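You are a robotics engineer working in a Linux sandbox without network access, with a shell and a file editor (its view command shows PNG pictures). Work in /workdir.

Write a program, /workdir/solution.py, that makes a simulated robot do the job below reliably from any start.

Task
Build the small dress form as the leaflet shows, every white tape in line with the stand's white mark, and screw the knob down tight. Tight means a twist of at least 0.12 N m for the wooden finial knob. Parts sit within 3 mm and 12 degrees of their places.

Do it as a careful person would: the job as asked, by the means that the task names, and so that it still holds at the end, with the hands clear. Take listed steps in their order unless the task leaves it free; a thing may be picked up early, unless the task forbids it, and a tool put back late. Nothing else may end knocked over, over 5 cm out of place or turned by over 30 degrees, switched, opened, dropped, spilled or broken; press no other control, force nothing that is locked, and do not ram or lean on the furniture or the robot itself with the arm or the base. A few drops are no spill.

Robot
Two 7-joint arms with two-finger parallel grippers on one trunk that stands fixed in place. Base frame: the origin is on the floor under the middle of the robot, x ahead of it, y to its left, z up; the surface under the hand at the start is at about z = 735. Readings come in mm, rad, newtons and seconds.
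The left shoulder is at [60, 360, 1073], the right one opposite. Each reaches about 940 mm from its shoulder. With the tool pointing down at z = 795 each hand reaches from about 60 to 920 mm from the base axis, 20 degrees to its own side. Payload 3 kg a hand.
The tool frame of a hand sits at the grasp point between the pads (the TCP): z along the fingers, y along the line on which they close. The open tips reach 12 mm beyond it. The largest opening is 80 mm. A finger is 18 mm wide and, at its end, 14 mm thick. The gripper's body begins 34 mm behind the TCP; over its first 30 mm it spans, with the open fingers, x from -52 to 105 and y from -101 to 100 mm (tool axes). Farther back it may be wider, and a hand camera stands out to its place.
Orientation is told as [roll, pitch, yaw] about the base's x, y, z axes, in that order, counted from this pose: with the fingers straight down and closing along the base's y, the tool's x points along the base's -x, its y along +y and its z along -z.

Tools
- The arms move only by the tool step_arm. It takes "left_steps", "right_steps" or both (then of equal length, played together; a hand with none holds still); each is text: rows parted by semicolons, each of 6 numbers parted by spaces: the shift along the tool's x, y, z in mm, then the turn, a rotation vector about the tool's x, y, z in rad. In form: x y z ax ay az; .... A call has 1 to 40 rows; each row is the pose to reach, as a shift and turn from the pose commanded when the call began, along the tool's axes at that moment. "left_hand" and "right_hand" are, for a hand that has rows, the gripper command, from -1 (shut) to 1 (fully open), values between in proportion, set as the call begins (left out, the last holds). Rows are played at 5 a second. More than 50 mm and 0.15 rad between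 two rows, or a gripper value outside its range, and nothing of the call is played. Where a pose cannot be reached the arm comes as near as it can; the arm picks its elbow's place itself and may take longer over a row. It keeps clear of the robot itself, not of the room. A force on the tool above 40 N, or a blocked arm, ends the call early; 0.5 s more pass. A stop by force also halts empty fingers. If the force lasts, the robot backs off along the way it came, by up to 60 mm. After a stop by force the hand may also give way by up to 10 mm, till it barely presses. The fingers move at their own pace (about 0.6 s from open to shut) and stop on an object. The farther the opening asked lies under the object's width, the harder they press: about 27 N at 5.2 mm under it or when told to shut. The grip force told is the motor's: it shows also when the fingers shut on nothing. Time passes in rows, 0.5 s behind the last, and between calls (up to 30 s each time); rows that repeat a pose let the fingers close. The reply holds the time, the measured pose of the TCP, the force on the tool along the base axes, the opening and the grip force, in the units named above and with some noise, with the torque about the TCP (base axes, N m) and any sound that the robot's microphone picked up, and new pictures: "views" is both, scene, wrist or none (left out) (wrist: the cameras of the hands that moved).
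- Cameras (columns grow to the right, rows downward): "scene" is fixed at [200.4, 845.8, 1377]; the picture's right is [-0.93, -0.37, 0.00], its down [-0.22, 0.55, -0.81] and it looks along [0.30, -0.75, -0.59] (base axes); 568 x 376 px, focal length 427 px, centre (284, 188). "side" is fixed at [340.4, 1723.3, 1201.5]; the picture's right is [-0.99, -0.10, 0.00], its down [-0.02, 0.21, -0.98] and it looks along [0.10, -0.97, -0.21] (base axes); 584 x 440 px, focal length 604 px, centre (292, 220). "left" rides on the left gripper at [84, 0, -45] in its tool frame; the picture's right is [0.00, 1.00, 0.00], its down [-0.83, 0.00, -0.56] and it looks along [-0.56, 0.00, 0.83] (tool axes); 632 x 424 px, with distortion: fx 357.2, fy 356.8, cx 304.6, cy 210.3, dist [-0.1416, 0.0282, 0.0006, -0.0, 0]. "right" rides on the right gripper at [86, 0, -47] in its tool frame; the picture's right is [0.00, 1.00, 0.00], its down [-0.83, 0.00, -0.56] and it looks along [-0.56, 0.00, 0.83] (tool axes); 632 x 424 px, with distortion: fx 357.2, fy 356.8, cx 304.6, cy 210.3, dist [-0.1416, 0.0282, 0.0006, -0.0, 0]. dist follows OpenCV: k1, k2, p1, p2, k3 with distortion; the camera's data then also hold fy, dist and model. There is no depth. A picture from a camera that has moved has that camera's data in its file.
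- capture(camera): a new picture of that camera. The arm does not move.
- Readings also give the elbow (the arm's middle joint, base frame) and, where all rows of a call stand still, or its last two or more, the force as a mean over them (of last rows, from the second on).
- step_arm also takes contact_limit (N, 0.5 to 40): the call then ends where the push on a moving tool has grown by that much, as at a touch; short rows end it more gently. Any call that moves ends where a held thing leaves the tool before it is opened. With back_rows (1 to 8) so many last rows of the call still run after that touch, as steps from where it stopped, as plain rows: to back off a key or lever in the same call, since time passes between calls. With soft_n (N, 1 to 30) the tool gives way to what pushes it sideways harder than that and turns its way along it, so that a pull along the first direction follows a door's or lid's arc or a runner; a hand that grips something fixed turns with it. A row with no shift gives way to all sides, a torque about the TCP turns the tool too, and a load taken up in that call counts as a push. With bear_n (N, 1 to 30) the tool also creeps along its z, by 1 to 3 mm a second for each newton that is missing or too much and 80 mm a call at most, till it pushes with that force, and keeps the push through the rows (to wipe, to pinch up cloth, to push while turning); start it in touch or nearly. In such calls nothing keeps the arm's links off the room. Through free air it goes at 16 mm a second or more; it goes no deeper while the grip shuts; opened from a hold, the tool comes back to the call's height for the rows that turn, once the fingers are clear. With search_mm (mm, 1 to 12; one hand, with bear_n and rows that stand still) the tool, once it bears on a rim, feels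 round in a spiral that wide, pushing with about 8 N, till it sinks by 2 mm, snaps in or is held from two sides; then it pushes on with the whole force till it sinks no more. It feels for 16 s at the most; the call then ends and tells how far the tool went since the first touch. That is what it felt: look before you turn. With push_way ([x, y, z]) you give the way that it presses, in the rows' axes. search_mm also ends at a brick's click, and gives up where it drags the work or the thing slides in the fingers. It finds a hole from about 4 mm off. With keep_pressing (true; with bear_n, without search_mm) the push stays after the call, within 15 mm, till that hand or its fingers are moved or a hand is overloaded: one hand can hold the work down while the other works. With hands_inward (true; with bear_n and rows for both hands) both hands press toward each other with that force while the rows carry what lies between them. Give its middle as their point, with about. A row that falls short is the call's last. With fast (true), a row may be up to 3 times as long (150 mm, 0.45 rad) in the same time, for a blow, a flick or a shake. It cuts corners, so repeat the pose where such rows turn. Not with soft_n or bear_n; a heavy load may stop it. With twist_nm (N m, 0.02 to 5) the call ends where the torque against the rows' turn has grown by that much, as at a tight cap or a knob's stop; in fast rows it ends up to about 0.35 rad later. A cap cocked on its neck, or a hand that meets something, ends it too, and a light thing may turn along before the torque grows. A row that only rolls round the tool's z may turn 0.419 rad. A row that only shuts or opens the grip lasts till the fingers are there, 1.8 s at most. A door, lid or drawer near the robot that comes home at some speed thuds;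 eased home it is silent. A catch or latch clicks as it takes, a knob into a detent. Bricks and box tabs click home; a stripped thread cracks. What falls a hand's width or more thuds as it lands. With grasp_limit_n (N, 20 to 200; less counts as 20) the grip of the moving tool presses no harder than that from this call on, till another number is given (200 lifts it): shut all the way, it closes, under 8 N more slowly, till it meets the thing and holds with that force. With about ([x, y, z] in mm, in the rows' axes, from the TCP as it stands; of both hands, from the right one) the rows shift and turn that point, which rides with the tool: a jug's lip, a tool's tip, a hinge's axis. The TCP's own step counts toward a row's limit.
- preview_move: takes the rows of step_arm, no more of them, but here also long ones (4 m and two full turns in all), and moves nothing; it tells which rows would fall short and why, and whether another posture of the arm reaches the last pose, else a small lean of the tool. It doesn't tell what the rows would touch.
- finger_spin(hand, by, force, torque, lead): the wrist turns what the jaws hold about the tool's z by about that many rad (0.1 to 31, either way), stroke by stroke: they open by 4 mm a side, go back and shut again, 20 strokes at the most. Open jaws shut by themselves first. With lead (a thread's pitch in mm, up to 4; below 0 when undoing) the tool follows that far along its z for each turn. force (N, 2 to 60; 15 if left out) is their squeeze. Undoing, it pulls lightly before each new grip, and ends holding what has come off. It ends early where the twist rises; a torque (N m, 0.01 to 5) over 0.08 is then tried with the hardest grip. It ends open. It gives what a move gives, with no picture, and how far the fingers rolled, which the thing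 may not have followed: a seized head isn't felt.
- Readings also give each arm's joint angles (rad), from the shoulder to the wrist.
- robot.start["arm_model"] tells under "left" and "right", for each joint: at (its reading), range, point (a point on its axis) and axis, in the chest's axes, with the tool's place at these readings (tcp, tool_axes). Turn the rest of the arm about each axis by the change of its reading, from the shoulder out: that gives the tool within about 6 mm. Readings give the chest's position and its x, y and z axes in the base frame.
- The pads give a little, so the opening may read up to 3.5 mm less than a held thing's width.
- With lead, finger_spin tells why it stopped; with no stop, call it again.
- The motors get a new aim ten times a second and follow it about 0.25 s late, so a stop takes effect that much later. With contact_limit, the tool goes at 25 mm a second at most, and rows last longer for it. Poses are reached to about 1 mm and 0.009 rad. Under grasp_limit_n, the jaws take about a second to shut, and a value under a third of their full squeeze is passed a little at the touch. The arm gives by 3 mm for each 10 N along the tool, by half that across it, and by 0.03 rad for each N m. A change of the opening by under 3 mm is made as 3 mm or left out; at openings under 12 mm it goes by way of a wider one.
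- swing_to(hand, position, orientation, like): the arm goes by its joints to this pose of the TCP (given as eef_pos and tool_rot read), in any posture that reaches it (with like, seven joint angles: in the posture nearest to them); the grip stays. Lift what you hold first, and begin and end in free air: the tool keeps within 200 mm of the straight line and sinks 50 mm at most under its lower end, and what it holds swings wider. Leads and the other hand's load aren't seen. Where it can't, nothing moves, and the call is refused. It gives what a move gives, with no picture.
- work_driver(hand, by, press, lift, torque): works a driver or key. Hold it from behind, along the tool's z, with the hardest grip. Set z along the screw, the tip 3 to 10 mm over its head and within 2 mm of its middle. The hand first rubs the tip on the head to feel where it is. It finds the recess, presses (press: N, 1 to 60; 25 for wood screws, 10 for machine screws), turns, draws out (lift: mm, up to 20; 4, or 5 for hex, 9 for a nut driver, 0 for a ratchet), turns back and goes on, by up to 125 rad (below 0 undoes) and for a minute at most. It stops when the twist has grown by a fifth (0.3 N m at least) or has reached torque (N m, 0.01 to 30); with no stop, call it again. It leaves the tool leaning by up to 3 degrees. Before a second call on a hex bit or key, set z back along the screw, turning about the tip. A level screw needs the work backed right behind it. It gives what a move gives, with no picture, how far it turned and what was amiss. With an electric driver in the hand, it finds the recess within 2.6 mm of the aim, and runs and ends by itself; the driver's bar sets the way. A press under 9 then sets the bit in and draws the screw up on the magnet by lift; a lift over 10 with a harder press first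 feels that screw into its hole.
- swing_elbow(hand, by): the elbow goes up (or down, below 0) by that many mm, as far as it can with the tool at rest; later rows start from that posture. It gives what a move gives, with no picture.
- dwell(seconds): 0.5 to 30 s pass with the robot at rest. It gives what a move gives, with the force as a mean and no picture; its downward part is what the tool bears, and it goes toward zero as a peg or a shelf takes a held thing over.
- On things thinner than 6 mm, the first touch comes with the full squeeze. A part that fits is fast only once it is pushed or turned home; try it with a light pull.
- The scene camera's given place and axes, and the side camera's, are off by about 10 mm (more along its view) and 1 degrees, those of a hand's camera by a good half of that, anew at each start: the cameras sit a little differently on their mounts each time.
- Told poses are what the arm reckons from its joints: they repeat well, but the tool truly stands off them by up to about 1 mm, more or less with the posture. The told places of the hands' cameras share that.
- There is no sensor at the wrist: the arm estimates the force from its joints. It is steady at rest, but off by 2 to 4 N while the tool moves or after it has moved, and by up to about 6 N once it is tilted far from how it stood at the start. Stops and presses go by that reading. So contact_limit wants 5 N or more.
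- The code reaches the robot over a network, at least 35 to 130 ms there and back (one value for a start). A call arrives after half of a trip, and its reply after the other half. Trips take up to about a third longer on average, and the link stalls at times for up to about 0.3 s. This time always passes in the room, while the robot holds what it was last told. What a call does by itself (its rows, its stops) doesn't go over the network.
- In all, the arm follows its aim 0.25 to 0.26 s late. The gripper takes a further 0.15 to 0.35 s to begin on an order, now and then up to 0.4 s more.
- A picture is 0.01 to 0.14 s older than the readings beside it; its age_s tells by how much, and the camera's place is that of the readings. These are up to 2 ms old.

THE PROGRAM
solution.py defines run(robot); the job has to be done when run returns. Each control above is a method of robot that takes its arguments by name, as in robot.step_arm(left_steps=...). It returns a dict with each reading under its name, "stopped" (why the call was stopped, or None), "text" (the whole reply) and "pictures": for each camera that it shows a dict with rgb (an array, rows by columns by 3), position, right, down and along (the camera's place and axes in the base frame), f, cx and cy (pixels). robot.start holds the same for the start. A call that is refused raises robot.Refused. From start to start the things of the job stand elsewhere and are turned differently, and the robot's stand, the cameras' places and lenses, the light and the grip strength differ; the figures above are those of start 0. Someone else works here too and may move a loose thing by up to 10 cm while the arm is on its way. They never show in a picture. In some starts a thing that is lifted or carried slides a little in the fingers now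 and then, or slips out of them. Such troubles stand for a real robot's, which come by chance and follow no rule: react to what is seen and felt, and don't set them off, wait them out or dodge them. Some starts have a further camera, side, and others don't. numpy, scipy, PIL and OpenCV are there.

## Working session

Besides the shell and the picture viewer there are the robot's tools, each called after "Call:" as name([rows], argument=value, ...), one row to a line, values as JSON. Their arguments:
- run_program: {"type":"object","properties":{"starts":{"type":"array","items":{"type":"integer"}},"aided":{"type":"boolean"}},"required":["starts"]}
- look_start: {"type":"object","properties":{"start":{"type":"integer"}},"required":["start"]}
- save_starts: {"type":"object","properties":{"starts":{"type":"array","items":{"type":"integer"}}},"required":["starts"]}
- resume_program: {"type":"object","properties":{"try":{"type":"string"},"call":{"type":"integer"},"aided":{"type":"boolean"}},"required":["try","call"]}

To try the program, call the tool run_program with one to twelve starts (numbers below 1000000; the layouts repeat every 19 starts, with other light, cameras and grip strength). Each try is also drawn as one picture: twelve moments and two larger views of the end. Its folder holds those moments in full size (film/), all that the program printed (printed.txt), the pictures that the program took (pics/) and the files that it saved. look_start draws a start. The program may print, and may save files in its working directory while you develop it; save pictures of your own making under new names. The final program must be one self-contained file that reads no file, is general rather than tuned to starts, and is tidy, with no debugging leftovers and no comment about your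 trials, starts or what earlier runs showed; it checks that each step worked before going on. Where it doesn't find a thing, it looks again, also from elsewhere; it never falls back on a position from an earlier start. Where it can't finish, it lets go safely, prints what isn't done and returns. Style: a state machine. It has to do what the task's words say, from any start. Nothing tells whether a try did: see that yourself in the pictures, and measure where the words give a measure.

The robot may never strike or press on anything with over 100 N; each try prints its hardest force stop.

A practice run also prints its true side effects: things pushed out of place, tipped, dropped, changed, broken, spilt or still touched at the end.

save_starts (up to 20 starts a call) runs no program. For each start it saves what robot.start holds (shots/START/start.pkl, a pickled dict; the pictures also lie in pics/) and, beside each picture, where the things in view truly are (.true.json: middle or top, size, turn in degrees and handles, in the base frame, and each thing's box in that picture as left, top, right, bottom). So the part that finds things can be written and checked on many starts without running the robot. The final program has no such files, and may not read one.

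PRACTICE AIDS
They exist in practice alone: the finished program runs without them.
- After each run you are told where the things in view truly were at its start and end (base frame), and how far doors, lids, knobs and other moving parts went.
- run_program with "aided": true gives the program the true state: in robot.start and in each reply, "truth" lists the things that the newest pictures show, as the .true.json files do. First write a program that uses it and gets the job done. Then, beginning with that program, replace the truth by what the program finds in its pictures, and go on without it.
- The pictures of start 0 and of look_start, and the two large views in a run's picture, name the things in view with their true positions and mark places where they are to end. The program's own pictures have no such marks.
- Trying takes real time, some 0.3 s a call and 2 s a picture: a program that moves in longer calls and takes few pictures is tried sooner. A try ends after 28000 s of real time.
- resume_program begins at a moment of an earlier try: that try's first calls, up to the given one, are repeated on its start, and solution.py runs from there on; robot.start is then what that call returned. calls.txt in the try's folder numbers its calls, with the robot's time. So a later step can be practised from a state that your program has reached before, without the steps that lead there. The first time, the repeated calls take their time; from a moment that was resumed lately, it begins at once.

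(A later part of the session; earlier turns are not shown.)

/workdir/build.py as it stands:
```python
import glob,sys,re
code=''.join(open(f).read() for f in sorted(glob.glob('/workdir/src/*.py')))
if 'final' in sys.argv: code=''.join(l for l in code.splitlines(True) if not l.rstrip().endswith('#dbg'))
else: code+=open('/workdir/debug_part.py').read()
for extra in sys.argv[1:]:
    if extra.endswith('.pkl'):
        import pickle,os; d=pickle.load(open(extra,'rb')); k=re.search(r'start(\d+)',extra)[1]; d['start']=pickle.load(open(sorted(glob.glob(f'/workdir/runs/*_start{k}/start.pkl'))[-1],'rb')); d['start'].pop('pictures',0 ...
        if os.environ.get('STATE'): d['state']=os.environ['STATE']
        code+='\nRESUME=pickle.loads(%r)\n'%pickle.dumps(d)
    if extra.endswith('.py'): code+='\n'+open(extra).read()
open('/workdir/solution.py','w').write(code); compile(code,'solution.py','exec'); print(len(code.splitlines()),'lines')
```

```bash
cd /workdir && cat src/50_plan.py src/60_job.py; cat debug_part.py
```

```text
# ---------------------------------------------------------------- planning

Plan = namedtuple("Plan", "arm shape grip opening direct")
PALM = [box((-52, 40), (-101, 101), (-130, -34)), box((40, 105), (-28, 28), (-110, -34))]
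GRIP_HEIGHT = {COLUMN: 31.0, KNOB: 19.0}
WALL_GAP = 175.0
REACHED = np.array([2, 2, 2, 0.02, 0.02, 0.02])


class Surroundings:
    """What an arm has to keep clear of: balls (x, y, z, radius), the table and the wall on the right."""

    def __init__(self, board, obstacles):
        self.board, self.obstacles = board, np.concatenate(obstacles)
        self.wall_y = board[1, 3] - BOARD_SIZE[1] / 2 - WALL_GAP

    def height(self, points):
        """How far the lowest of the points is over the board or the table."""
        return (points[:, 2] - np.where(beyond(self.board, points[:, :2]) < 25, BOARD_Z, TABLE_Z)).min()

    def hand_room(self, pose, opening):
        """The least room round the hand, beyond what it needs."""
        near = self.obstacles[norm(self.obstacles[:, :3] - pose[:3, 3]) < 260 + self.obstacles[:, 3]]
        local, room = apply(inverse(pose), near[:, :3]), 50.0
        for bodies, needed in ((PALM, 4), (finger_bodies(opening), 1.5)):
            for body in bodies:
                gaps = np.maximum(body.min(0) - local, local - body.max(0)).max(1) - near[:, 3]
                room = gaps.min(initial=room + needed) - needed
        palm = apply(pose, np.concatenate(PALM))
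        return min(room, 3 * (self.height(palm) - 3), palm[:, 1].min() - self.wall_y)

    def link_room(self, links):
        gaps = norm(links[:, None, :3] - self.obstacles[:, :3]) - self.obstacles[:, 3] - links[:, 3:]
        return min(gaps.min(), (links[:, 1] - links[:, 3]).min() - self.wall_y,
                   (links[:, 2] - links[:, 3]).min() - BOARD_Z)

    def rehearse(self, arm, goals, opening):
        """How awkward it is to travel to these poses in turn; infinite if it can't be done."""
        chain, joints, room, slack = arm.chain, arm.joints, 50.0, 1.0
        for start, goal in zip([arm.pose, *goals], goals):
            for joints, pose in chain.journey(joints, start, goal):
                links, tool = chain.links(joints)
                room = min(room, self.hand_room(tool, opening), self.link_room(links))
                slack = min(slack, np.abs(joints[:, None] - chain.limits).min(), joints[3] - 0.45)
                if room < 0 or slack < 0.06 or (pose is not None and norm(offset(tool, pose) / REACHED) > 1):
                    return np.inf
        return crowding(room) + 3 * ramp(slack, 0.45, 0.0) ** 2


def crowding(room):
    return 3 * ramp(room, 25, 0) ** 2


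def downhill(thing):
    """The thing with its x axis pointing down its slope, if it is round and so has no front."""
    if thing.shape.taped or tilt_of(thing.pose) < 2 * DEGREE:
        return thing
    spin = np.arctan2(-thing.pose[2, 1], -thing.pose[2, 0])
    return Thing(thing.shape, thing.pose @ upright((0, 0, 0), spin), thing.spread)


def grips(shape, direct):
    """Tool poses in the shape's frame that hold it, each with an opening and a cost.

    Direct ones let the part go onto the rod in the camera's sight; the others only serve to move it aside.
    """
    spins = (0, 180) if shape.taped and direct else range(0, 360, 30)
    pitches = (0, 14) if direct else (0, 14, 28, 40, -16)
    backs = (0,) if not shape.taped else (6,) if direct else (0, 12, -12)
    for spin, pitch, back, play in itertools.product(spins, pitches, backs, (12, 6)):
        grip = tool_pose((0, shape.middle[1], GRIP_HEIGHT.get(shape, 13.5)), spin * DEGREE)
        grip = grip @ frame((-back, 0, 0), turn([0, pitch * DEGREE, 0]))
        opening = np.ptp(apply(inverse(grip), shape.points)[:, 1]) + play
        if opening <= 80 and not (back and spin % 180):
            slant = shape.taped * (abs(np.sin(spin * DEGREE)) + (spin % 90 > 0))
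            yield grip, opening, abs(pitch) / 14 + abs(back) / 12 + slant + (play < 12)


def clear_of_table(thing, grip, opening, surroundings):
    """The tool's pose for a grip, raised until the fingertips clear the table, and by how much."""
    pose = thing.pose @ grip
    tips = apply(pose, np.concatenate(list(finger_bodies(opening))))
    rise = max(0.0, 1.5 - surroundings.height(tips))
    return shifted(pose, rise * thing.pose[:3, 2] / max(thing.pose[2, 2], 0.5)), rise


def over_rod(arm, shape, grip, stand, gap):
    """The tool's pose that holds a part upright and in line with the stand, its foot gap mm over the rod."""
    yaw = yaw_of(stand.pose) if shape.taped else -arm.side * 80 * DEGREE - yaw_of(grip @ frame(axes=TOOL_DOWN))
    return upright([*stand.pose[:2, 3], TIP_Z + gap], yaw) @ grip


def plan_pick(thing, stand, surroundings, direct, failed):
    """The least awkward way to take a thing, and with direct to bring it over the rod; None if there is none."""
    options = []
    for arm, around in surroundings.items():
        stretch = ramp(norm(thing.pose[:2, 3] - arm.chain.shoulder[:2]), 450, 850)
        for grip, opening, cost in grips(thing.shape, direct):
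            pose, rise = clear_of_table(thing, grip, opening, around)
            room = around.hand_room(pose, opening)
            tried = sum(arm is other and norm(offset(pose, earlier) / [20, 20, 20, 0.2, 0.2, 0.4]) < 1
                        for other, earlier in failed)
            if room > 0 and rise < 7:
                options.append((cost + stretch + rise / 2 + 4 * tried, crowding(room), pose,
                                Plan(arm, thing.shape, grip, opening, direct)))
    best, lowest = None, np.inf
    for cost, at_least, pose, plan in sorted(options, key=lambda option: option[0] + option[1]):
        if cost + at_least >= lowest:
            break
        goals = [pose, over_rod(plan.arm, thing.shape, plan.grip, stand, 20) if direct else plan.arm.rest]
        cost += surroundings[plan.arm].rehearse(plan.arm, goals, plan.opening)
        if cost < lowest:
            best, lowest = plan, cost
    return best


def plan_set_down(arm, grip, surroundings):
    """The tool's pose that sets the held part upright on a roomy spot of the board; None if there is none."""
    spots = apply(surroundings.board, box(range(-120, 121, 30), range(-380, 381, 20), (0,)))
    x, y, z, radius = surroundings.obstacles.T
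    gaps = np.hypot(spots[:, :1] - x, spots[:, 1:2] - y) - radius - 80 * ((z > BOARD_Z + 70) & (z < TRAVEL_Z))
    room = gaps[:, z < TRAVEL_Z].min(1)
    worth = np.minimum(room, 100) - np.abs(norm(spots[:, :2] - arm.chain.shoulder[:2]) - 520) / 5
    for index in np.argsort(-worth)[:60:4]:
        for yaw in (-80, -30, -130, 20):
            pose = upright(spots[index], arm.side * yaw * DEGREE - yaw_of(grip @ frame(axes=TOOL_DOWN))) @ grip
            if room[index] > 50 and surroundings.rehearse(arm, [pose], min(arm.width + 25, 80)) < 3:
                return pose
    return None


# ---------------------------------------------------------------- the job

class State(Enum):
    LOOK_ROUND = auto()
    CALIBRATE = auto()
    TAKE_STOCK = auto()
    PLAN_NEXT = auto()
    APPROACH = auto()
    GRASP = auto()
    SET_ASIDE = auto()
    ALIGN = auto()
    THREAD = auto()
    INSPECT = auto()
    SCREW = auto()
    TIGHTEN = auto()
    RECOVER = auto()
    GIVE_UP = auto()
    DONE = auto()


# Places of the left camera (x, y, yaw, pitch, roll); those of later rounds count from the board's middle.
ROUNDS = [[(420, 90, 0, 24, 0), (600, 90, 0, 24, 0), (600, 320, 0, 24, 10), (420, 320, 0, 24, 10)],
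          [(-90, 130, -60, 24, 0), (130, 150, -110, 24, 0), (130, 420, -30, 24, 0), (-40, 450, 0, 24, 0)],
          [(-60, 20, 0, 40, 0), (160, 20, -20, 20, 0), (160, 300, 20, 20, 0), (0, 300, 20, 40, 0)]]
TRIES_A_PART = 7
TOUCH_N = 8
THREAD_DEPTH = {CAP: 14.0}
AIMS_ASIDE = np.array([(0, 0, 0), (0, 0, 0), (1.0, 1.2, 0), (-1.0, -1.2, 0), (-1.5, 1.0, 0), (1.5, -1.0, 0)])


class Builder:
    """The state machine: each state is the method of its name, which returns the next state."""

    def __init__(self, robot):
        self.arms = [Arm(robot, "left"), Arm(robot, "right")]
        self.board = self.stand = self.plan = self.held = None
        self.leaflet = np.empty((0, 3))
        self.views, self.round = [], 0
        self.loose, self.stacked = {}, []
        self.within_reach, self.failed, self.tries = set(), [], Counter()
        self.touches, self.trouble = 0, ""

    def run(self, state=State.LOOK_ROUND):
        while state is not State.DONE:
            snapshot(self, state)  #dbg
            try:
                state = getattr(self, state.name.lower())()
            except (Setback, self.arms[0].robot.Refused) as error:
                self.trouble = str(error)
                print(f"{self.due.name}: {self.trouble}")
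                self.tries[self.due] += 1
                state = State.RECOVER if self.tries[self.due] < TRIES_A_PART else State.GIVE_UP

    @property
    def due(self):
        """The part whose turn it is."""
        return ORDER[len(self.stacked)]

    @property
    def arm(self):
        return self.plan.arm

    def surroundings(self, arm, without=(), stacked=None):
        """What is in an arm's way, leaving out some loose parts."""
        obstacles = [balls(self.leaflet, 8)]
        for other in self.arms:
            obstacles.append(balls(other.chain.shoulder + np.outer(np.arange(-300, 61, 60), UP), 90))
            if other is not arm:
                links, tool = other.chain.links(other.joints)
                obstacles += [links, balls(apply(tool, box((0, 70), (-60, 0, 60), (-60,))), 60)]
        if self.stand:
            load = [shape.points[::3] + SEAT[shape] * UP for shape in (self.stacked if stacked is None else stacked)]
            obstacles.append(balls(apply(self.stand.pose, np.concatenate([self.stand.shape.points[::2], *load])), 2))
            obstacles.append(balls(apply(self.stand.pose, np.outer(np.arange(20, ROD_TOP - 8, 6), UP)), 10))
        obstacles += [balls(thing.hull[::3], 1) for shape, thing in self.loose.items() if shape not in without]
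        return Surroundings(self.board, obstacles)

    def look(self, arm):
        """A picture in which what the arm holds is left out."""
        view = arm.look()
        if self.held and arm is self.arm:
            view.hide(apply(arm.pose, self.held.hull), 6)
        return view

    # ------------------------------------------------------------ finding out where things are

    def look_round(self):
        if self.round == len(ROUNDS):
            self.trouble = f"the {self.due.name if self.stand else 'stand'} is nowhere to be seen"
            return State.GIVE_UP
        for arm in self.arms:
            arm.park()
        for arm in self.arms:
            x0, y0 = self.board[:2, 3] if self.round else (0, 0)
            for x, y, *angles in ROUNDS[self.round]:
                pose = arm.vantage(x0 + x, y0 + arm.side * y, *angles)
                if self.round == 0 or self.surroundings(arm).rehearse(arm, [pose], 80) < np.inf:
                    arm.travel(pose)
                    self.views.append(self.look(arm))
            arm.park()
        self.round += 1
        return State.TAKE_STOCK if all(arm.camera.calibrated for arm in self.arms) else State.CALIBRATE

    def calibrate(self):
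        """Finds how the cameras really sit, with more pictures from all round the stand."""
        for arm in self.arms:
            arm.camera.balance_on([view for view in self.views if view.camera is arm.camera])
        self.board = find_board(self.views)
        self.stand = find_stand(self.views, self.stacked, self.search_area())
        if not self.stand:
            return State.LOOK_ROUND
        self.choose_rests()
        for arm in self.arms:
            for yaw in (10, -80, -170):
                arm.travel(tool_pose([*self.stand.pose[:2, 3], TIP_Z + 35], arm.side * yaw * DEGREE))
                self.views.append(arm.look())
            arm.park()
            own = [view for view in self.views if view.camera is arm.camera]
            resolve(agree(sightings_in(own, [self.stand.shape, *ORDER], self.search_area())), [arm.camera])
            arm.camera.calibrated = True
            note(arm.hand, offset(arm.camera.correction, np.eye(4)) * [1, 1, 1, 57.3, 57.3, 57.3])  #dbg
        self.board = find_board(self.views)
        return State.TAKE_STOCK

    def search_area(self):
        """The cells of GRID in which parts may lie; it widens from round to round."""
        area = beyond(self.board, GRID) < 70 * self.round
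        if len(self.leaflet):
            foot = self.leaflet[self.leaflet[:, 2] == TABLE_Z]
            area &= GRID[..., 0] < np.interp(GRID[..., 1], foot[:, 1], foot[:, 0] + 50, np.inf, np.inf)
        return area

    def choose_rests(self):
        """Lets the arms wait well to the sides of the stand."""
        y = self.stand.pose[1, 3]
        self.arms[0].rest_y = max(y + 380, 480)
        self.arms[1].rest_y = max(min(y - 380, -450), self.board[1, 3] - BOARD_SIZE[1] / 2 - 10)
        for arm in self.arms:
            arm.park()

    def take_stock(self):
        self.stand = find_stand(self.views, self.stacked, self.search_area())
        if not self.stand:
            return State.LOOK_ROUND
        note('stand', against(self.stand))  #dbg
        if not self.held and self.is_seated(self.due, self.views):
            return self.count_as_seated()
        for view, body in itertools.product(self.views, self.stand.shape.bodies):
            view.hide(self.stand.place(body))
        wanted = [shape for shape in ORDER[len(self.stacked):] if not (self.held and shape is self.held.shape)]
        self.loose = resolve(agree(sightings_in(self.views, wanted, self.search_area())))
        self.loose = {shape: downhill(thing) for shape, thing in self.loose.items()}
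        for thing in self.loose.values(): note(' ', against(thing))  #dbg
        if not len(self.leaflet):
            self.leaflet = find_leaflet(self.views, self.board, self.loose.values())
        missing = [shape for shape in wanted if shape not in self.loose]
        if self.due in missing or (missing and self.round < 2):
            return State.LOOK_ROUND
        self.within_reach.clear()
        self.choose_rests()
        if self.held:
            return State.ALIGN if self.plan.direct and self.tries[self.due] % 3 else State.SET_ASIDE
        return State.PLAN_NEXT

    # ------------------------------------------------------------ taking a part

    def plan_for(self, shape, direct):
        """A direct plan reckons with things as they will be at the part's turn, the other kind as they are."""
        before = ORDER[:ORDER.index(shape)] if direct else self.stacked
        around = {arm: self.surroundings(arm, [shape, *before], before) for arm in self.arms}
        return plan_pick(self.loose[shape], self.stand, around, direct, self.failed)

    def choose_plan(self):
        for shape in ORDER[len(self.stacked) + 1:]:
            if shape in self.loose and shape not in self.within_reach:
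                self.within_reach.add(shape)
                if not self.plan_for(shape, True) and (plan := self.plan_for(shape, False)):
                    return plan
        plan = self.plan_for(self.due, True) or self.plan_for(self.due, False)
        place = self.loose[self.due].pose
        for neighbour in sorted(self.loose.values(), key=lambda thing: apart(thing.pose, place))[1:]:
            if not plan and apart(neighbour.pose, place) < 110:
                plan = self.plan_for(neighbour.shape, False)
        return plan

    def plan_next(self):
        if self.due not in self.loose:
            return State.RECOVER
        plan = self.choose_plan()
        if not plan:
            raise Setback("there is no room to take it")
        self.plan = plan
        note('plan', plan.arm.hand, plan.shape.name, plan.direct, plan.opening, angles(self.loose[plan.shape].pose @ plan.grip))  #dbg
        return State.APPROACH

    def grasp_pose(self):
        return clear_of_table(self.loose[self.plan.shape], self.plan.grip, self.plan.opening,
                              self.surroundings(self.arm))[0]

    def find_again(self, reach):
        """Checks in a new picture that the planned part lies where it did, and measures its place."""
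        shape, view = self.plan.shape, self.arm.look()
        thing = refit(self.loose[shape], view, reach)
        note('seen', against(thing), 'merit', merit(thing, [view]), keep(view, [thing]))  #dbg
        step = offset(thing.pose, self.loose[shape].pose)
        if merit(thing, [view]) < 0.45 or norm(step[:2]) > 1.5 * reach:
            raise Setback(f"the {shape.name} isn't where it was")
        self.loose[shape] = thing

    def approach(self):
        arm, pose = self.arm, self.grasp_pose()
        self.failed.append((arm, pose))
        arm.travel(shifted(pose, 60 * UP), opening=self.plan.opening)
        self.find_again(6)
        pose = self.grasp_pose()
        arm.move(shifted(pose, 32 * UP))
        if arm.feel(pose, TOUCH_N) and arm.pose[2, 3] > pose[2, 3] + 3:
            raise Setback("a finger touched something on the way down")
        return State.GRASP

    def grasp(self):
        arm, shape = self.arm, self.plan.shape
        view = arm.look().bare(arm.pose)
        thing = Thing(shape, inverse(arm.pose) @ self.loose[shape].pose, np.array([5, 5, 1, 0.02, 0.02, 0.1]))
        fit([(thing, view)], 3)
        note('between', thing.support, offset(thing.pose, thing.expected), keep(view, [thing]))  #dbg
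        if thing.support < 0.3:
            raise Setback(f"the {shape.name} isn't between the fingers")
        arm.shut()
        self.held = thing
        note('width', arm.width, arm.force)  #dbg
        self.check_grip()
        del self.loose[shape]
        arm.move(aloft(arm.pose))
        self.check_grip()
        self.failed.pop()
        return State.ALIGN if self.plan.direct else State.SET_ASIDE

    def check_grip(self):
        if self.arm.width < 0.4 * self.held.shape.size.min():
            name, self.held = self.held.shape.name, None
            raise Setback(f"the {name} is not in the fingers")

    def measure_held(self):
        """Finds how the part sits in the fingers; returns the picture, with the part left out."""
        self.check_grip()
        view = self.arm.look()
        local = view.bare(self.arm.pose)
        thing = find_in_hand(self.held.shape, self.held.pose, local, self.arm.width)
        note('held', against(thing, self.arm.pose), 'slid', offset(thing.pose, self.held.pose), self.arm.width, keep(local, [thing]))  #dbg
        if thing.support < 0.45:
            raise Setback("can't tell how it sits in the fingers")
        self.held = thing
        view.hide(apply(self.arm.pose, thing.hull), 4)
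        return view

    def let_go(self):
        """Opens the fingers clear of the part and takes the hand up."""
        self.arm.set_fingers(np.ptp(apply(self.held.pose, self.held.shape.points)[:, 1]) + 12, rows=5)
        self.held = None
        self.arm.move(aloft(self.arm.pose))

    def set_aside(self):
        """Stands the held part on a roomy spot, from where it is easy to take."""
        arm, shape = self.arm, self.held.shape
        self.measure_held()
        around = self.surroundings(arm)
        pose = plan_set_down(arm, inverse(self.held.pose), around)
        if pose is None:
            raise Setback("there is no room to set it down")
        arm.travel(shifted(pose, 25 * UP))
        self.check_grip()
        arm.feel(shifted(pose, -2 * UP), TOUCH_N, pace=2.5)
        place = arm.pose @ self.held.pose
        self.loose[shape] = Thing(shape, upright([*place[:2, 3], BOARD_Z], yaw_of(place)), FLAT)
        self.let_go()
        self.find_again(10)
        self.tries[shape] += 1
        arm.park()
        return State.PLAN_NEXT

    # ------------------------------------------------------------ putting a part on the rod

    def measure_stand(self, view):
        stand = Thing(Stand(self.stacked), self.stand.pose, FLAT)
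        fit([(stand, view)], 6)
        note('stand', against(stand), 'mark', tape_contrast(stand, view), keep(view, [stand]))  #dbg
        if stand.support < 0.5 or (self.due.taped and tape_contrast(stand, view) < 0.3):
            raise Setback("the stand isn't where it was")
        self.stand = stand

    def aim(self, gap):
        return over_rod(self.arm, self.held.shape, inverse(self.held.pose), self.stand, gap)

    def align(self):
        """Brings the hole over the rod, measuring both in the same picture."""
        self.arm.travel(self.aim(18))
        for _ in range(4):
            self.measure_stand(self.measure_held())
            if tilt_of(self.aim(0) @ frame(axes=TOOL_DOWN)) > 20 * DEGREE:
                return State.SET_ASIDE
            miss = offset(self.aim(0), self.arm.pose)
            note('miss', miss)  #dbg
            if norm(miss[:2]) < 3 and norm(miss[3:]) < 3 * DEGREE:
                return State.SCREW if self.held.shape is KNOB else State.THREAD
            self.arm.move(self.aim(14), pace=10)
        raise Setback("the hole doesn't stay over the rod")

    def thread(self):
        """Lowers the part until the rod is through it, and lets it slide down."""
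        arm, shape = self.arm, self.held.shape
        aside = self.stand.pose[:3, :3] @ AIMS_ASIDE[self.touches % len(AIMS_ASIDE)]
        arm.move(shifted(self.aim(5), aside), pace=10)
        goal = shifted(self.aim(-THREAD_DEPTH.get(shape, 20.0)), aside)
        touched = arm.feel(goal, TOUCH_N, pace=3)
        note('thread', touched, offset(arm.pose, goal), arm.force)  #dbg
        view = arm.look().bare(arm.pose)
        still = fit_in_hand(shape, self.held.pose, view, arm.width, STEADY, ignored=[DARK])
        note('still', against(still, arm.pose), offset(still.pose, self.held.pose), keep(view, [still]))  #dbg
        if still.support > 0.6 * self.held.support and (arm.pose @ still.pose)[2, 3] < TIP_Z - 8:
            self.let_go()
            return State.INSPECT
        self.touches += 1
        if self.touches % len(AIMS_ASIDE) == 0:
            raise Setback("it doesn't go onto the rod")
        return State.ALIGN

    def is_seated(self, shape, views):
        """Whether the views show the part in its place on the stand."""
        seat = self.stand.pose @ frame(SEAT[shape] * UP)
        views = [view for view in views if in_sight(view, seat[:3, 3])]
        if not views:
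            return False
        thing = Thing(shape, seat, np.array([0.7, 0.7, 10, 0.02, 0.02, 0.2]))
        fit([(thing, view) for view in views], 4)
        miss = offset(thing.pose, seat)
        note('seat', shape.name, miss, 'merit', merit(thing, views), keep(views[0], [thing]))  #dbg
        return merit(thing, views) > 0.4 and norm(miss[:3]) < 4 and (not shape.taped or abs(miss[5]) < 12 * DEGREE)

    def count_as_seated(self):
        print(f"{self.due.name}: on the stand")
        self.stacked.append(self.due)
        self.touches = 0
        return State.PLAN_NEXT

    def inspect(self):
        view = self.arm.look()
        self.arm.park()
        if not self.is_seated(self.due, [view]):
            raise Setback("it doesn't show in its place")
        return self.count_as_seated()

    # ------------------------------------------------------------ the knob

    def screw(self):
        return State.DONE

    # ------------------------------------------------------------ when something goes wrong

    def recover(self):
        """Takes the hands up and starts looking anew."""
        for arm in self.arms:
            if arm.pose[2, 3] < TRAVEL_Z - 3:
                arm.play(way(arm.pose, aloft(arm.pose)))
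            if not (self.held and arm is self.arm):
                arm.set_fingers(80)
        self.views, self.round = [], 0
        return State.LOOK_ROUND

    def give_up(self):
        print(f"Not done: {self.trouble}. Still off the stand: "
              + ", ".join(shape.name for shape in ORDER[len(self.stacked):]))
        return State.DONE


def run(robot):
    Builder(robot).run()


# ---- development only
import pickle, time as _time
_LOG = open('log.txt', 'w'); _D = dict(truth={}, n=0, time=0, t0=_time.time())
_TN = {'column': 'turned column', 'neck': 'cream felt neck', 'neck cap': 'brass neck cap', 'knob': 'wooden finial knob', 'stand': 'iron dress form stand'}
def _f(a):
    if isinstance(a, np.ndarray):
        if a.shape == (6,): a = a * [1, 1, 1, 57.3, 57.3, 57.3] if np.abs(a[3:]).max() < 3.2 and not _D.get('raw') else a
        return '[' + ' '.join('%.1f' % v for v in a.ravel()) + ']'
    return '%.2f' % a if isinstance(a, (float, np.floating)) else str(a)
def note(*a): print('%3d %4.0f %4.0f' % (_D['n'], _D['time'], _time.time() - _D['t0']), *map(_f, a), file=_LOG, flush=True)
def angles(pose): return np.r_[pose[:3, 3], Rotation.from_matrix(pose[:3, :3] @ TOOL_DOWN).as_euler('xyz')]
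def against(thing, origin=np.eye(4)):
    n = thing.shape.name; t = _D['truth'].get(_TN.get(n, n.replace(' slice', ' felt slice'))); pose = origin @ thing.pose
    m = apply(pose, thing.shape.middle); s = '%s %s yaw %.0f tilt %.0f s%.2f' % (n, _f(m), yaw_of(pose) / DEGREE, tilt_of(pose) / DEGREE, thing.support)
    if t: s += ' ERR %s %s T%s' % (_f((m - t['centre'])[:2 if n == 'stand' else 3]), '%.1f' % (wrap(yaw_of(pose) - t['yaw'] * DEGREE) / DEGREE) if thing.shape.tape is not None else '', t['tilt'])
    return s
def keep(view, things):
    im = cv2.resize(view.rgb, None, fx=2, fy=2, interpolation=cv2.INTER_CUBIC)[..., ::-1].copy()
    for thing in things:
        for m in thing.matches:
            if m.view is view:
                for p, w, e in zip(view.project(thing.place(m.points)), m.weights, misses(m)):
                    cv2.circle(im, tuple(np.round((p * 2 + .5) * 16).astype(int)), 24, (0, 255, 0) if w > .3 and abs(e) < 1.3 else (0, 0, 255), -1, cv2.LINE_AA, 4)
    name = 'k%03d_%s.jpg' % (_D['n'], things[0].shape.name.replace(' ', '') if things else ''); cv2.imwrite(name, im[::-1, ::-1]); return name
class _Spy:
    def __init__(self, robot): self.robot, self.start, self.Refused = robot, robot.start, robot.Refused; self.take(robot.start); self.calls = open('texts.txt', 'w')
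    def take(self, reply):
        _D['time'] = reply.get('time', _D['time'])
        for t in reply.get('truth', []): _D['truth'][t['name']] = t
    def __getattr__(self, name):
        def call(**kw):
            reply = getattr(self.robot, name)(**kw); _D['n'] += 1; self.take(reply)
            print(_D['n'], name, {k: (v if len(str(v)) < 80 else '%d rows, last %s' % (v.count(';') + 1, v.split(';')[-1]) if isinstance(v, str) else '..') for k, v in kw.items()}, '\n', reply['text'][:1500], file=self.calls, flush=True)
            heard = [l for l in reply['text'].split('\n') if 'heard' in l or 'short' in l]
            if reply.get('stopped') or heard: note('   !', name, reply.get('stopped'), heard)
            if name == 'capture':
                pickle.dump(dict(picture=reply['pictures'][kw['camera']], hand=kw['camera'], truth=reply.get('truth'), last=_D.get('last'), cams=[(a.camera.correction, a.camera.balance) for a in _D['b'].arms]), open('p%03d.pkl' % _D['n'], 'wb'))
            elif 'left_eef_pos' in reply or 'right_eef_pos' in reply: _D['last'] = {k: v for k, v in reply.items() if k not in ('pictures', 'text', 'truth')}
            return reply
        return call
_SH = {s.name: s for s in ORDER}
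def snapshot(b, state):
    note(state.name)
    th = lambda t: t and (t.shape.name, t.pose, t.support)
    p = b.plan
    pickle.dump(dict(last=_D.get('last'), n=_D['n'], state=state.name, board=b.board, stand=th(b.stand), held=th(b.held), leaflet=b.leaflet, loose=[th(t) for t in b.loose.values()], stacked=len(b.stacked),
                     reach=[s.name for s in b.within_reach], plan=p and (p.arm.hand, p.shape.name, *p[2:]), arms=[(a.camera.correction, a.camera.balance, a.camera.calibrated, a.rest_y) for a in b.arms]), open('s%03d.pkl' % _D['n'], 'wb'))
def restore(b, d):
    b.board, b.leaflet, b.stacked = d['board'], d['leaflet'], ORDER[:d['stacked']]
    def th(e):
        if not e: return None
        t = Thing(_SH.get(e[0]) or Stand(b.stacked), e[1], FLAT); t.support = e[2]; return t
    b.stand, b.held, b.loose, b.within_reach = th(d['stand']), th(d['held']), {_SH[e[0]]: th(e) for e in d['loose']}, {_SH[n] for n in d['reach']}
    for a, e in zip(b.arms, d['arms']): a.camera.correction, a.camera.balance, a.camera.calibrated, a.rest_y = e
    p = d['plan']; b.plan = p and Plan(b.arms[p[0] == 'right'], _SH[p[1]], *p[2:])
    return State[d['state']]
RESUME = None
def run(robot):
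    if RESUME: robot.start.setdefault('arm_model', RESUME['start']['arm_model']); [robot.start.setdefault(k, v) for k, v in RESUME['last'].items()]
    else: pickle.dump({k: v for k, v in robot.start.items() if k != 'pictures'}, open('start.pkl', 'wb'))
    b = _D['b'] = Builder(_Spy(robot))
    try:
        if RESUME:
            _D['n'] = RESUME['n']; _D['last'] = RESUME['last']
            for a in b.arms: a.chain = Chain(RESUME['start'], a.hand)
            state = restore(b, RESUME)
            experiment(b) if 'experiment' in globals() else b.run(state)
        else: b.run()
    finally: note('end')
```

```bash
cd /workdir && python build.py
```

```text
1491 lines
```

Call:
run_program(starts=[0,1], aided=true)

```text
start 0: the program ran to its end; ended at 518 s after 289 calls; force stops 0; side effects: df finial is still touched; picture: runs/014_start0/film.png
truly, at the start (base frame, mm): iron dress form stand middle [506.0, 8.0, 869.0], turned 112.0 degrees; turned column middle [304.0, 66.0, 761.0], turned 7.0 degrees; purple felt slice middle [539.0, -356.0, 751.0], turned 49.0 degrees; blue felt slice middle [514.0, 455.0, 751.0], turned 132.0 degrees; teal felt slice middle [352.0, -81.0, 751.0], turned -143.0 degrees; green felt slice middle [566.0, 321.0, 751.0], turned 99.0 degrees; yellow felt slice middle [349.0, -325.0, 751.0], turned 66.0 degrees; orange felt slice middle [487.0, 231.0, 751.0], turned 9.0 degrees; red felt slice middle [361.0, 323.0, 751.0], turned -137.0 degrees; pink felt slice middle [626.0, -179.0, 752.0], turned -137.0 degrees; cream felt neck middle [504.0, 118.0, 749.0], turned -4.0 degrees; brass neck cap middle [487.0, 162.0, 746.0], turned -101.0 degrees; wooden finial knob middle [449.0, -110.0, 756.0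], turned -5.0 degrees; dress form project board middle [482.0, 45.0, 738.0], turned -89.0 degrees; dress form leaflet middle [870.0, 186.0, 868.0], turned -105.0 degrees
truly, at the end (base frame, mm): iron dress form stand middle [506.0, 8.0, 869.0], turned 112.0 degrees; turned column middle [505.0, 8.0, 779.0], turned 169.0 degrees; purple felt slice middle [504.0, 7.0, 809.0], turned 110.0 degrees; blue felt slice middle [504.0, 7.0, 829.0], turned 112.0 degrees; teal felt slice middle [505.0, 7.0, 849.0], turned 113.0 degrees; green felt slice middle [506.0, 8.0, 868.0], turned 112.0 degrees; yellow felt slice middle [509.0, 9.0, 888.0], turned 112.0 degrees; orange felt slice middle [510.0, 9.0, 908.0], turned 112.0 degrees; red felt slice middle [510.0, 9.0, 928.0], turned 112.0 degrees; pink felt slice middle [507.0, 8.0, 949.0], turned 112.0 degrees; cream felt neck middle [506.0, 8.0, 968.0], turned 30.0 degrees; brass neck cap middle [506.0, 8.0, 982.0], turned -63.0 degrees; wooden finial knob middle [506.0, 12.0, 1024.0], turned 64.0 degrees; dress form project board middle [482.0, 45.0, 738.0], turned -89.0 degrees; dress form leaflet middle [870.0, 186.0, 868.0], turned -105.0 degrees
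column: the yellow slice isn't where it was
column: on the stand
purple slice: on the stand
blue slice: on the stand
teal slice: on the stand
green slice: on the stand
yellow slice: on the stand
orange slice: on the stand
red slice: on the stand
pink slice: on the stand
neck: on the stand
neck cap: on the stand

start 1: the program ran to its end; ended at 763 s after 422 calls; force stops 0; side effects: none; picture: runs/014_start1/film.png
truly, at the start (base frame, mm): iron dress form stand middle [329.0, 39.0, 869.0], turned 179.0 degrees; turned column middle [369.0, 211.0, 761.0], turned -43.0 degrees; purple felt slice middle [454.0, 12.0, 751.0], turned 105.0 degrees; blue felt slice middle [455.0, 312.0, 751.0], turned 173.0 degrees; teal felt slice middle [471.0, -183.0, 751.0], turned 156.0 degrees; green felt slice middle [591.0, 48.0, 751.0], turned 84.0 degrees; yellow felt slice middle [395.0, -405.0, 750.0], turned 141.0 degrees; orange felt slice middle [566.0, 414.0, 751.0], turned 78.0 degrees; red felt slice middle [326.0, 461.0, 751.0], turned -136.0 degrees; pink felt slice middle [574.0, -53.0, 752.0], turned 40.0 degrees; cream felt neck middle [343.0, -326.0, 749.0], turned 173.0 degrees; brass neck cap middle [321.0, 357.0, 746.0], turned 18.0 degrees; wooden finial knob middle [269.0, -295.0, 756.0], turned 30.0 degrees; dress form leaflet middle [794.0, 174.0, 868.0], turned -103.0 degrees; dress form project board middle [425.0, 40.0, 738.0], turned -90.0 degrees
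truly, at the end (base frame, mm): iron dress form stand middle [329.0, 39.0, 869.0], turned 179.0 degrees; turned column middle [329.0, 40.0, 779.0], turned -17.0 degrees; purple felt slice middle [329.0, 38.0, 809.0], turned 178.0 degrees; blue felt slice middle [329.0, 38.0, 829.0], turned 178.0 degrees; teal felt slice middle [329.0, 38.0, 849.0], turned 178.0 degrees; green felt slice middle [329.0, 40.0, 868.0], turned 180.0 degrees; yellow felt slice middle [329.0, 42.0, 888.0], turned 179.0 degrees; orange felt slice middle [329.0, 44.0, 908.0], turned 180.0 degrees; red felt slice middle [329.0, 44.0, 928.0], turned 178.0 degrees; pink felt slice middle [329.0, 40.0, 949.0], turned 179.0 degrees; cream felt neck middle [329.0, 39.0, 968.0], turned -119.0 degrees; brass neck cap middle [514.0, 41.0, 746.0], turned -17.0 degrees; wooden finial knob middle [551.0, -297.0, 756.0], turned 99.0 degrees
column: on the stand
purple slice: on the stand
blue slice: on the stand
teal slice: on the stand
green slice: on the stand
yellow slice: on the stand
orange slice: on the stand
red slice: on the stand
pink slice: on the stand
neck: it doesn't show in its place
neck: the neck isn't where it was
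Not done: the neck is nowhere to be seen. Still off the stand: neck, neck cap, knob
```

```bash
cd /workdir && ls runs
```

```text
002_start0
003_start0
004_start0
005_start0
005_start1
005_start2
005_start3
005_start4
005_start5
005_start6
005_start7
005_start8
005_start9
006_start0
007_start0
008_start0
009_start0
010_start0
011_start0
012_start0
013_start0
014_start0
014_start1
```

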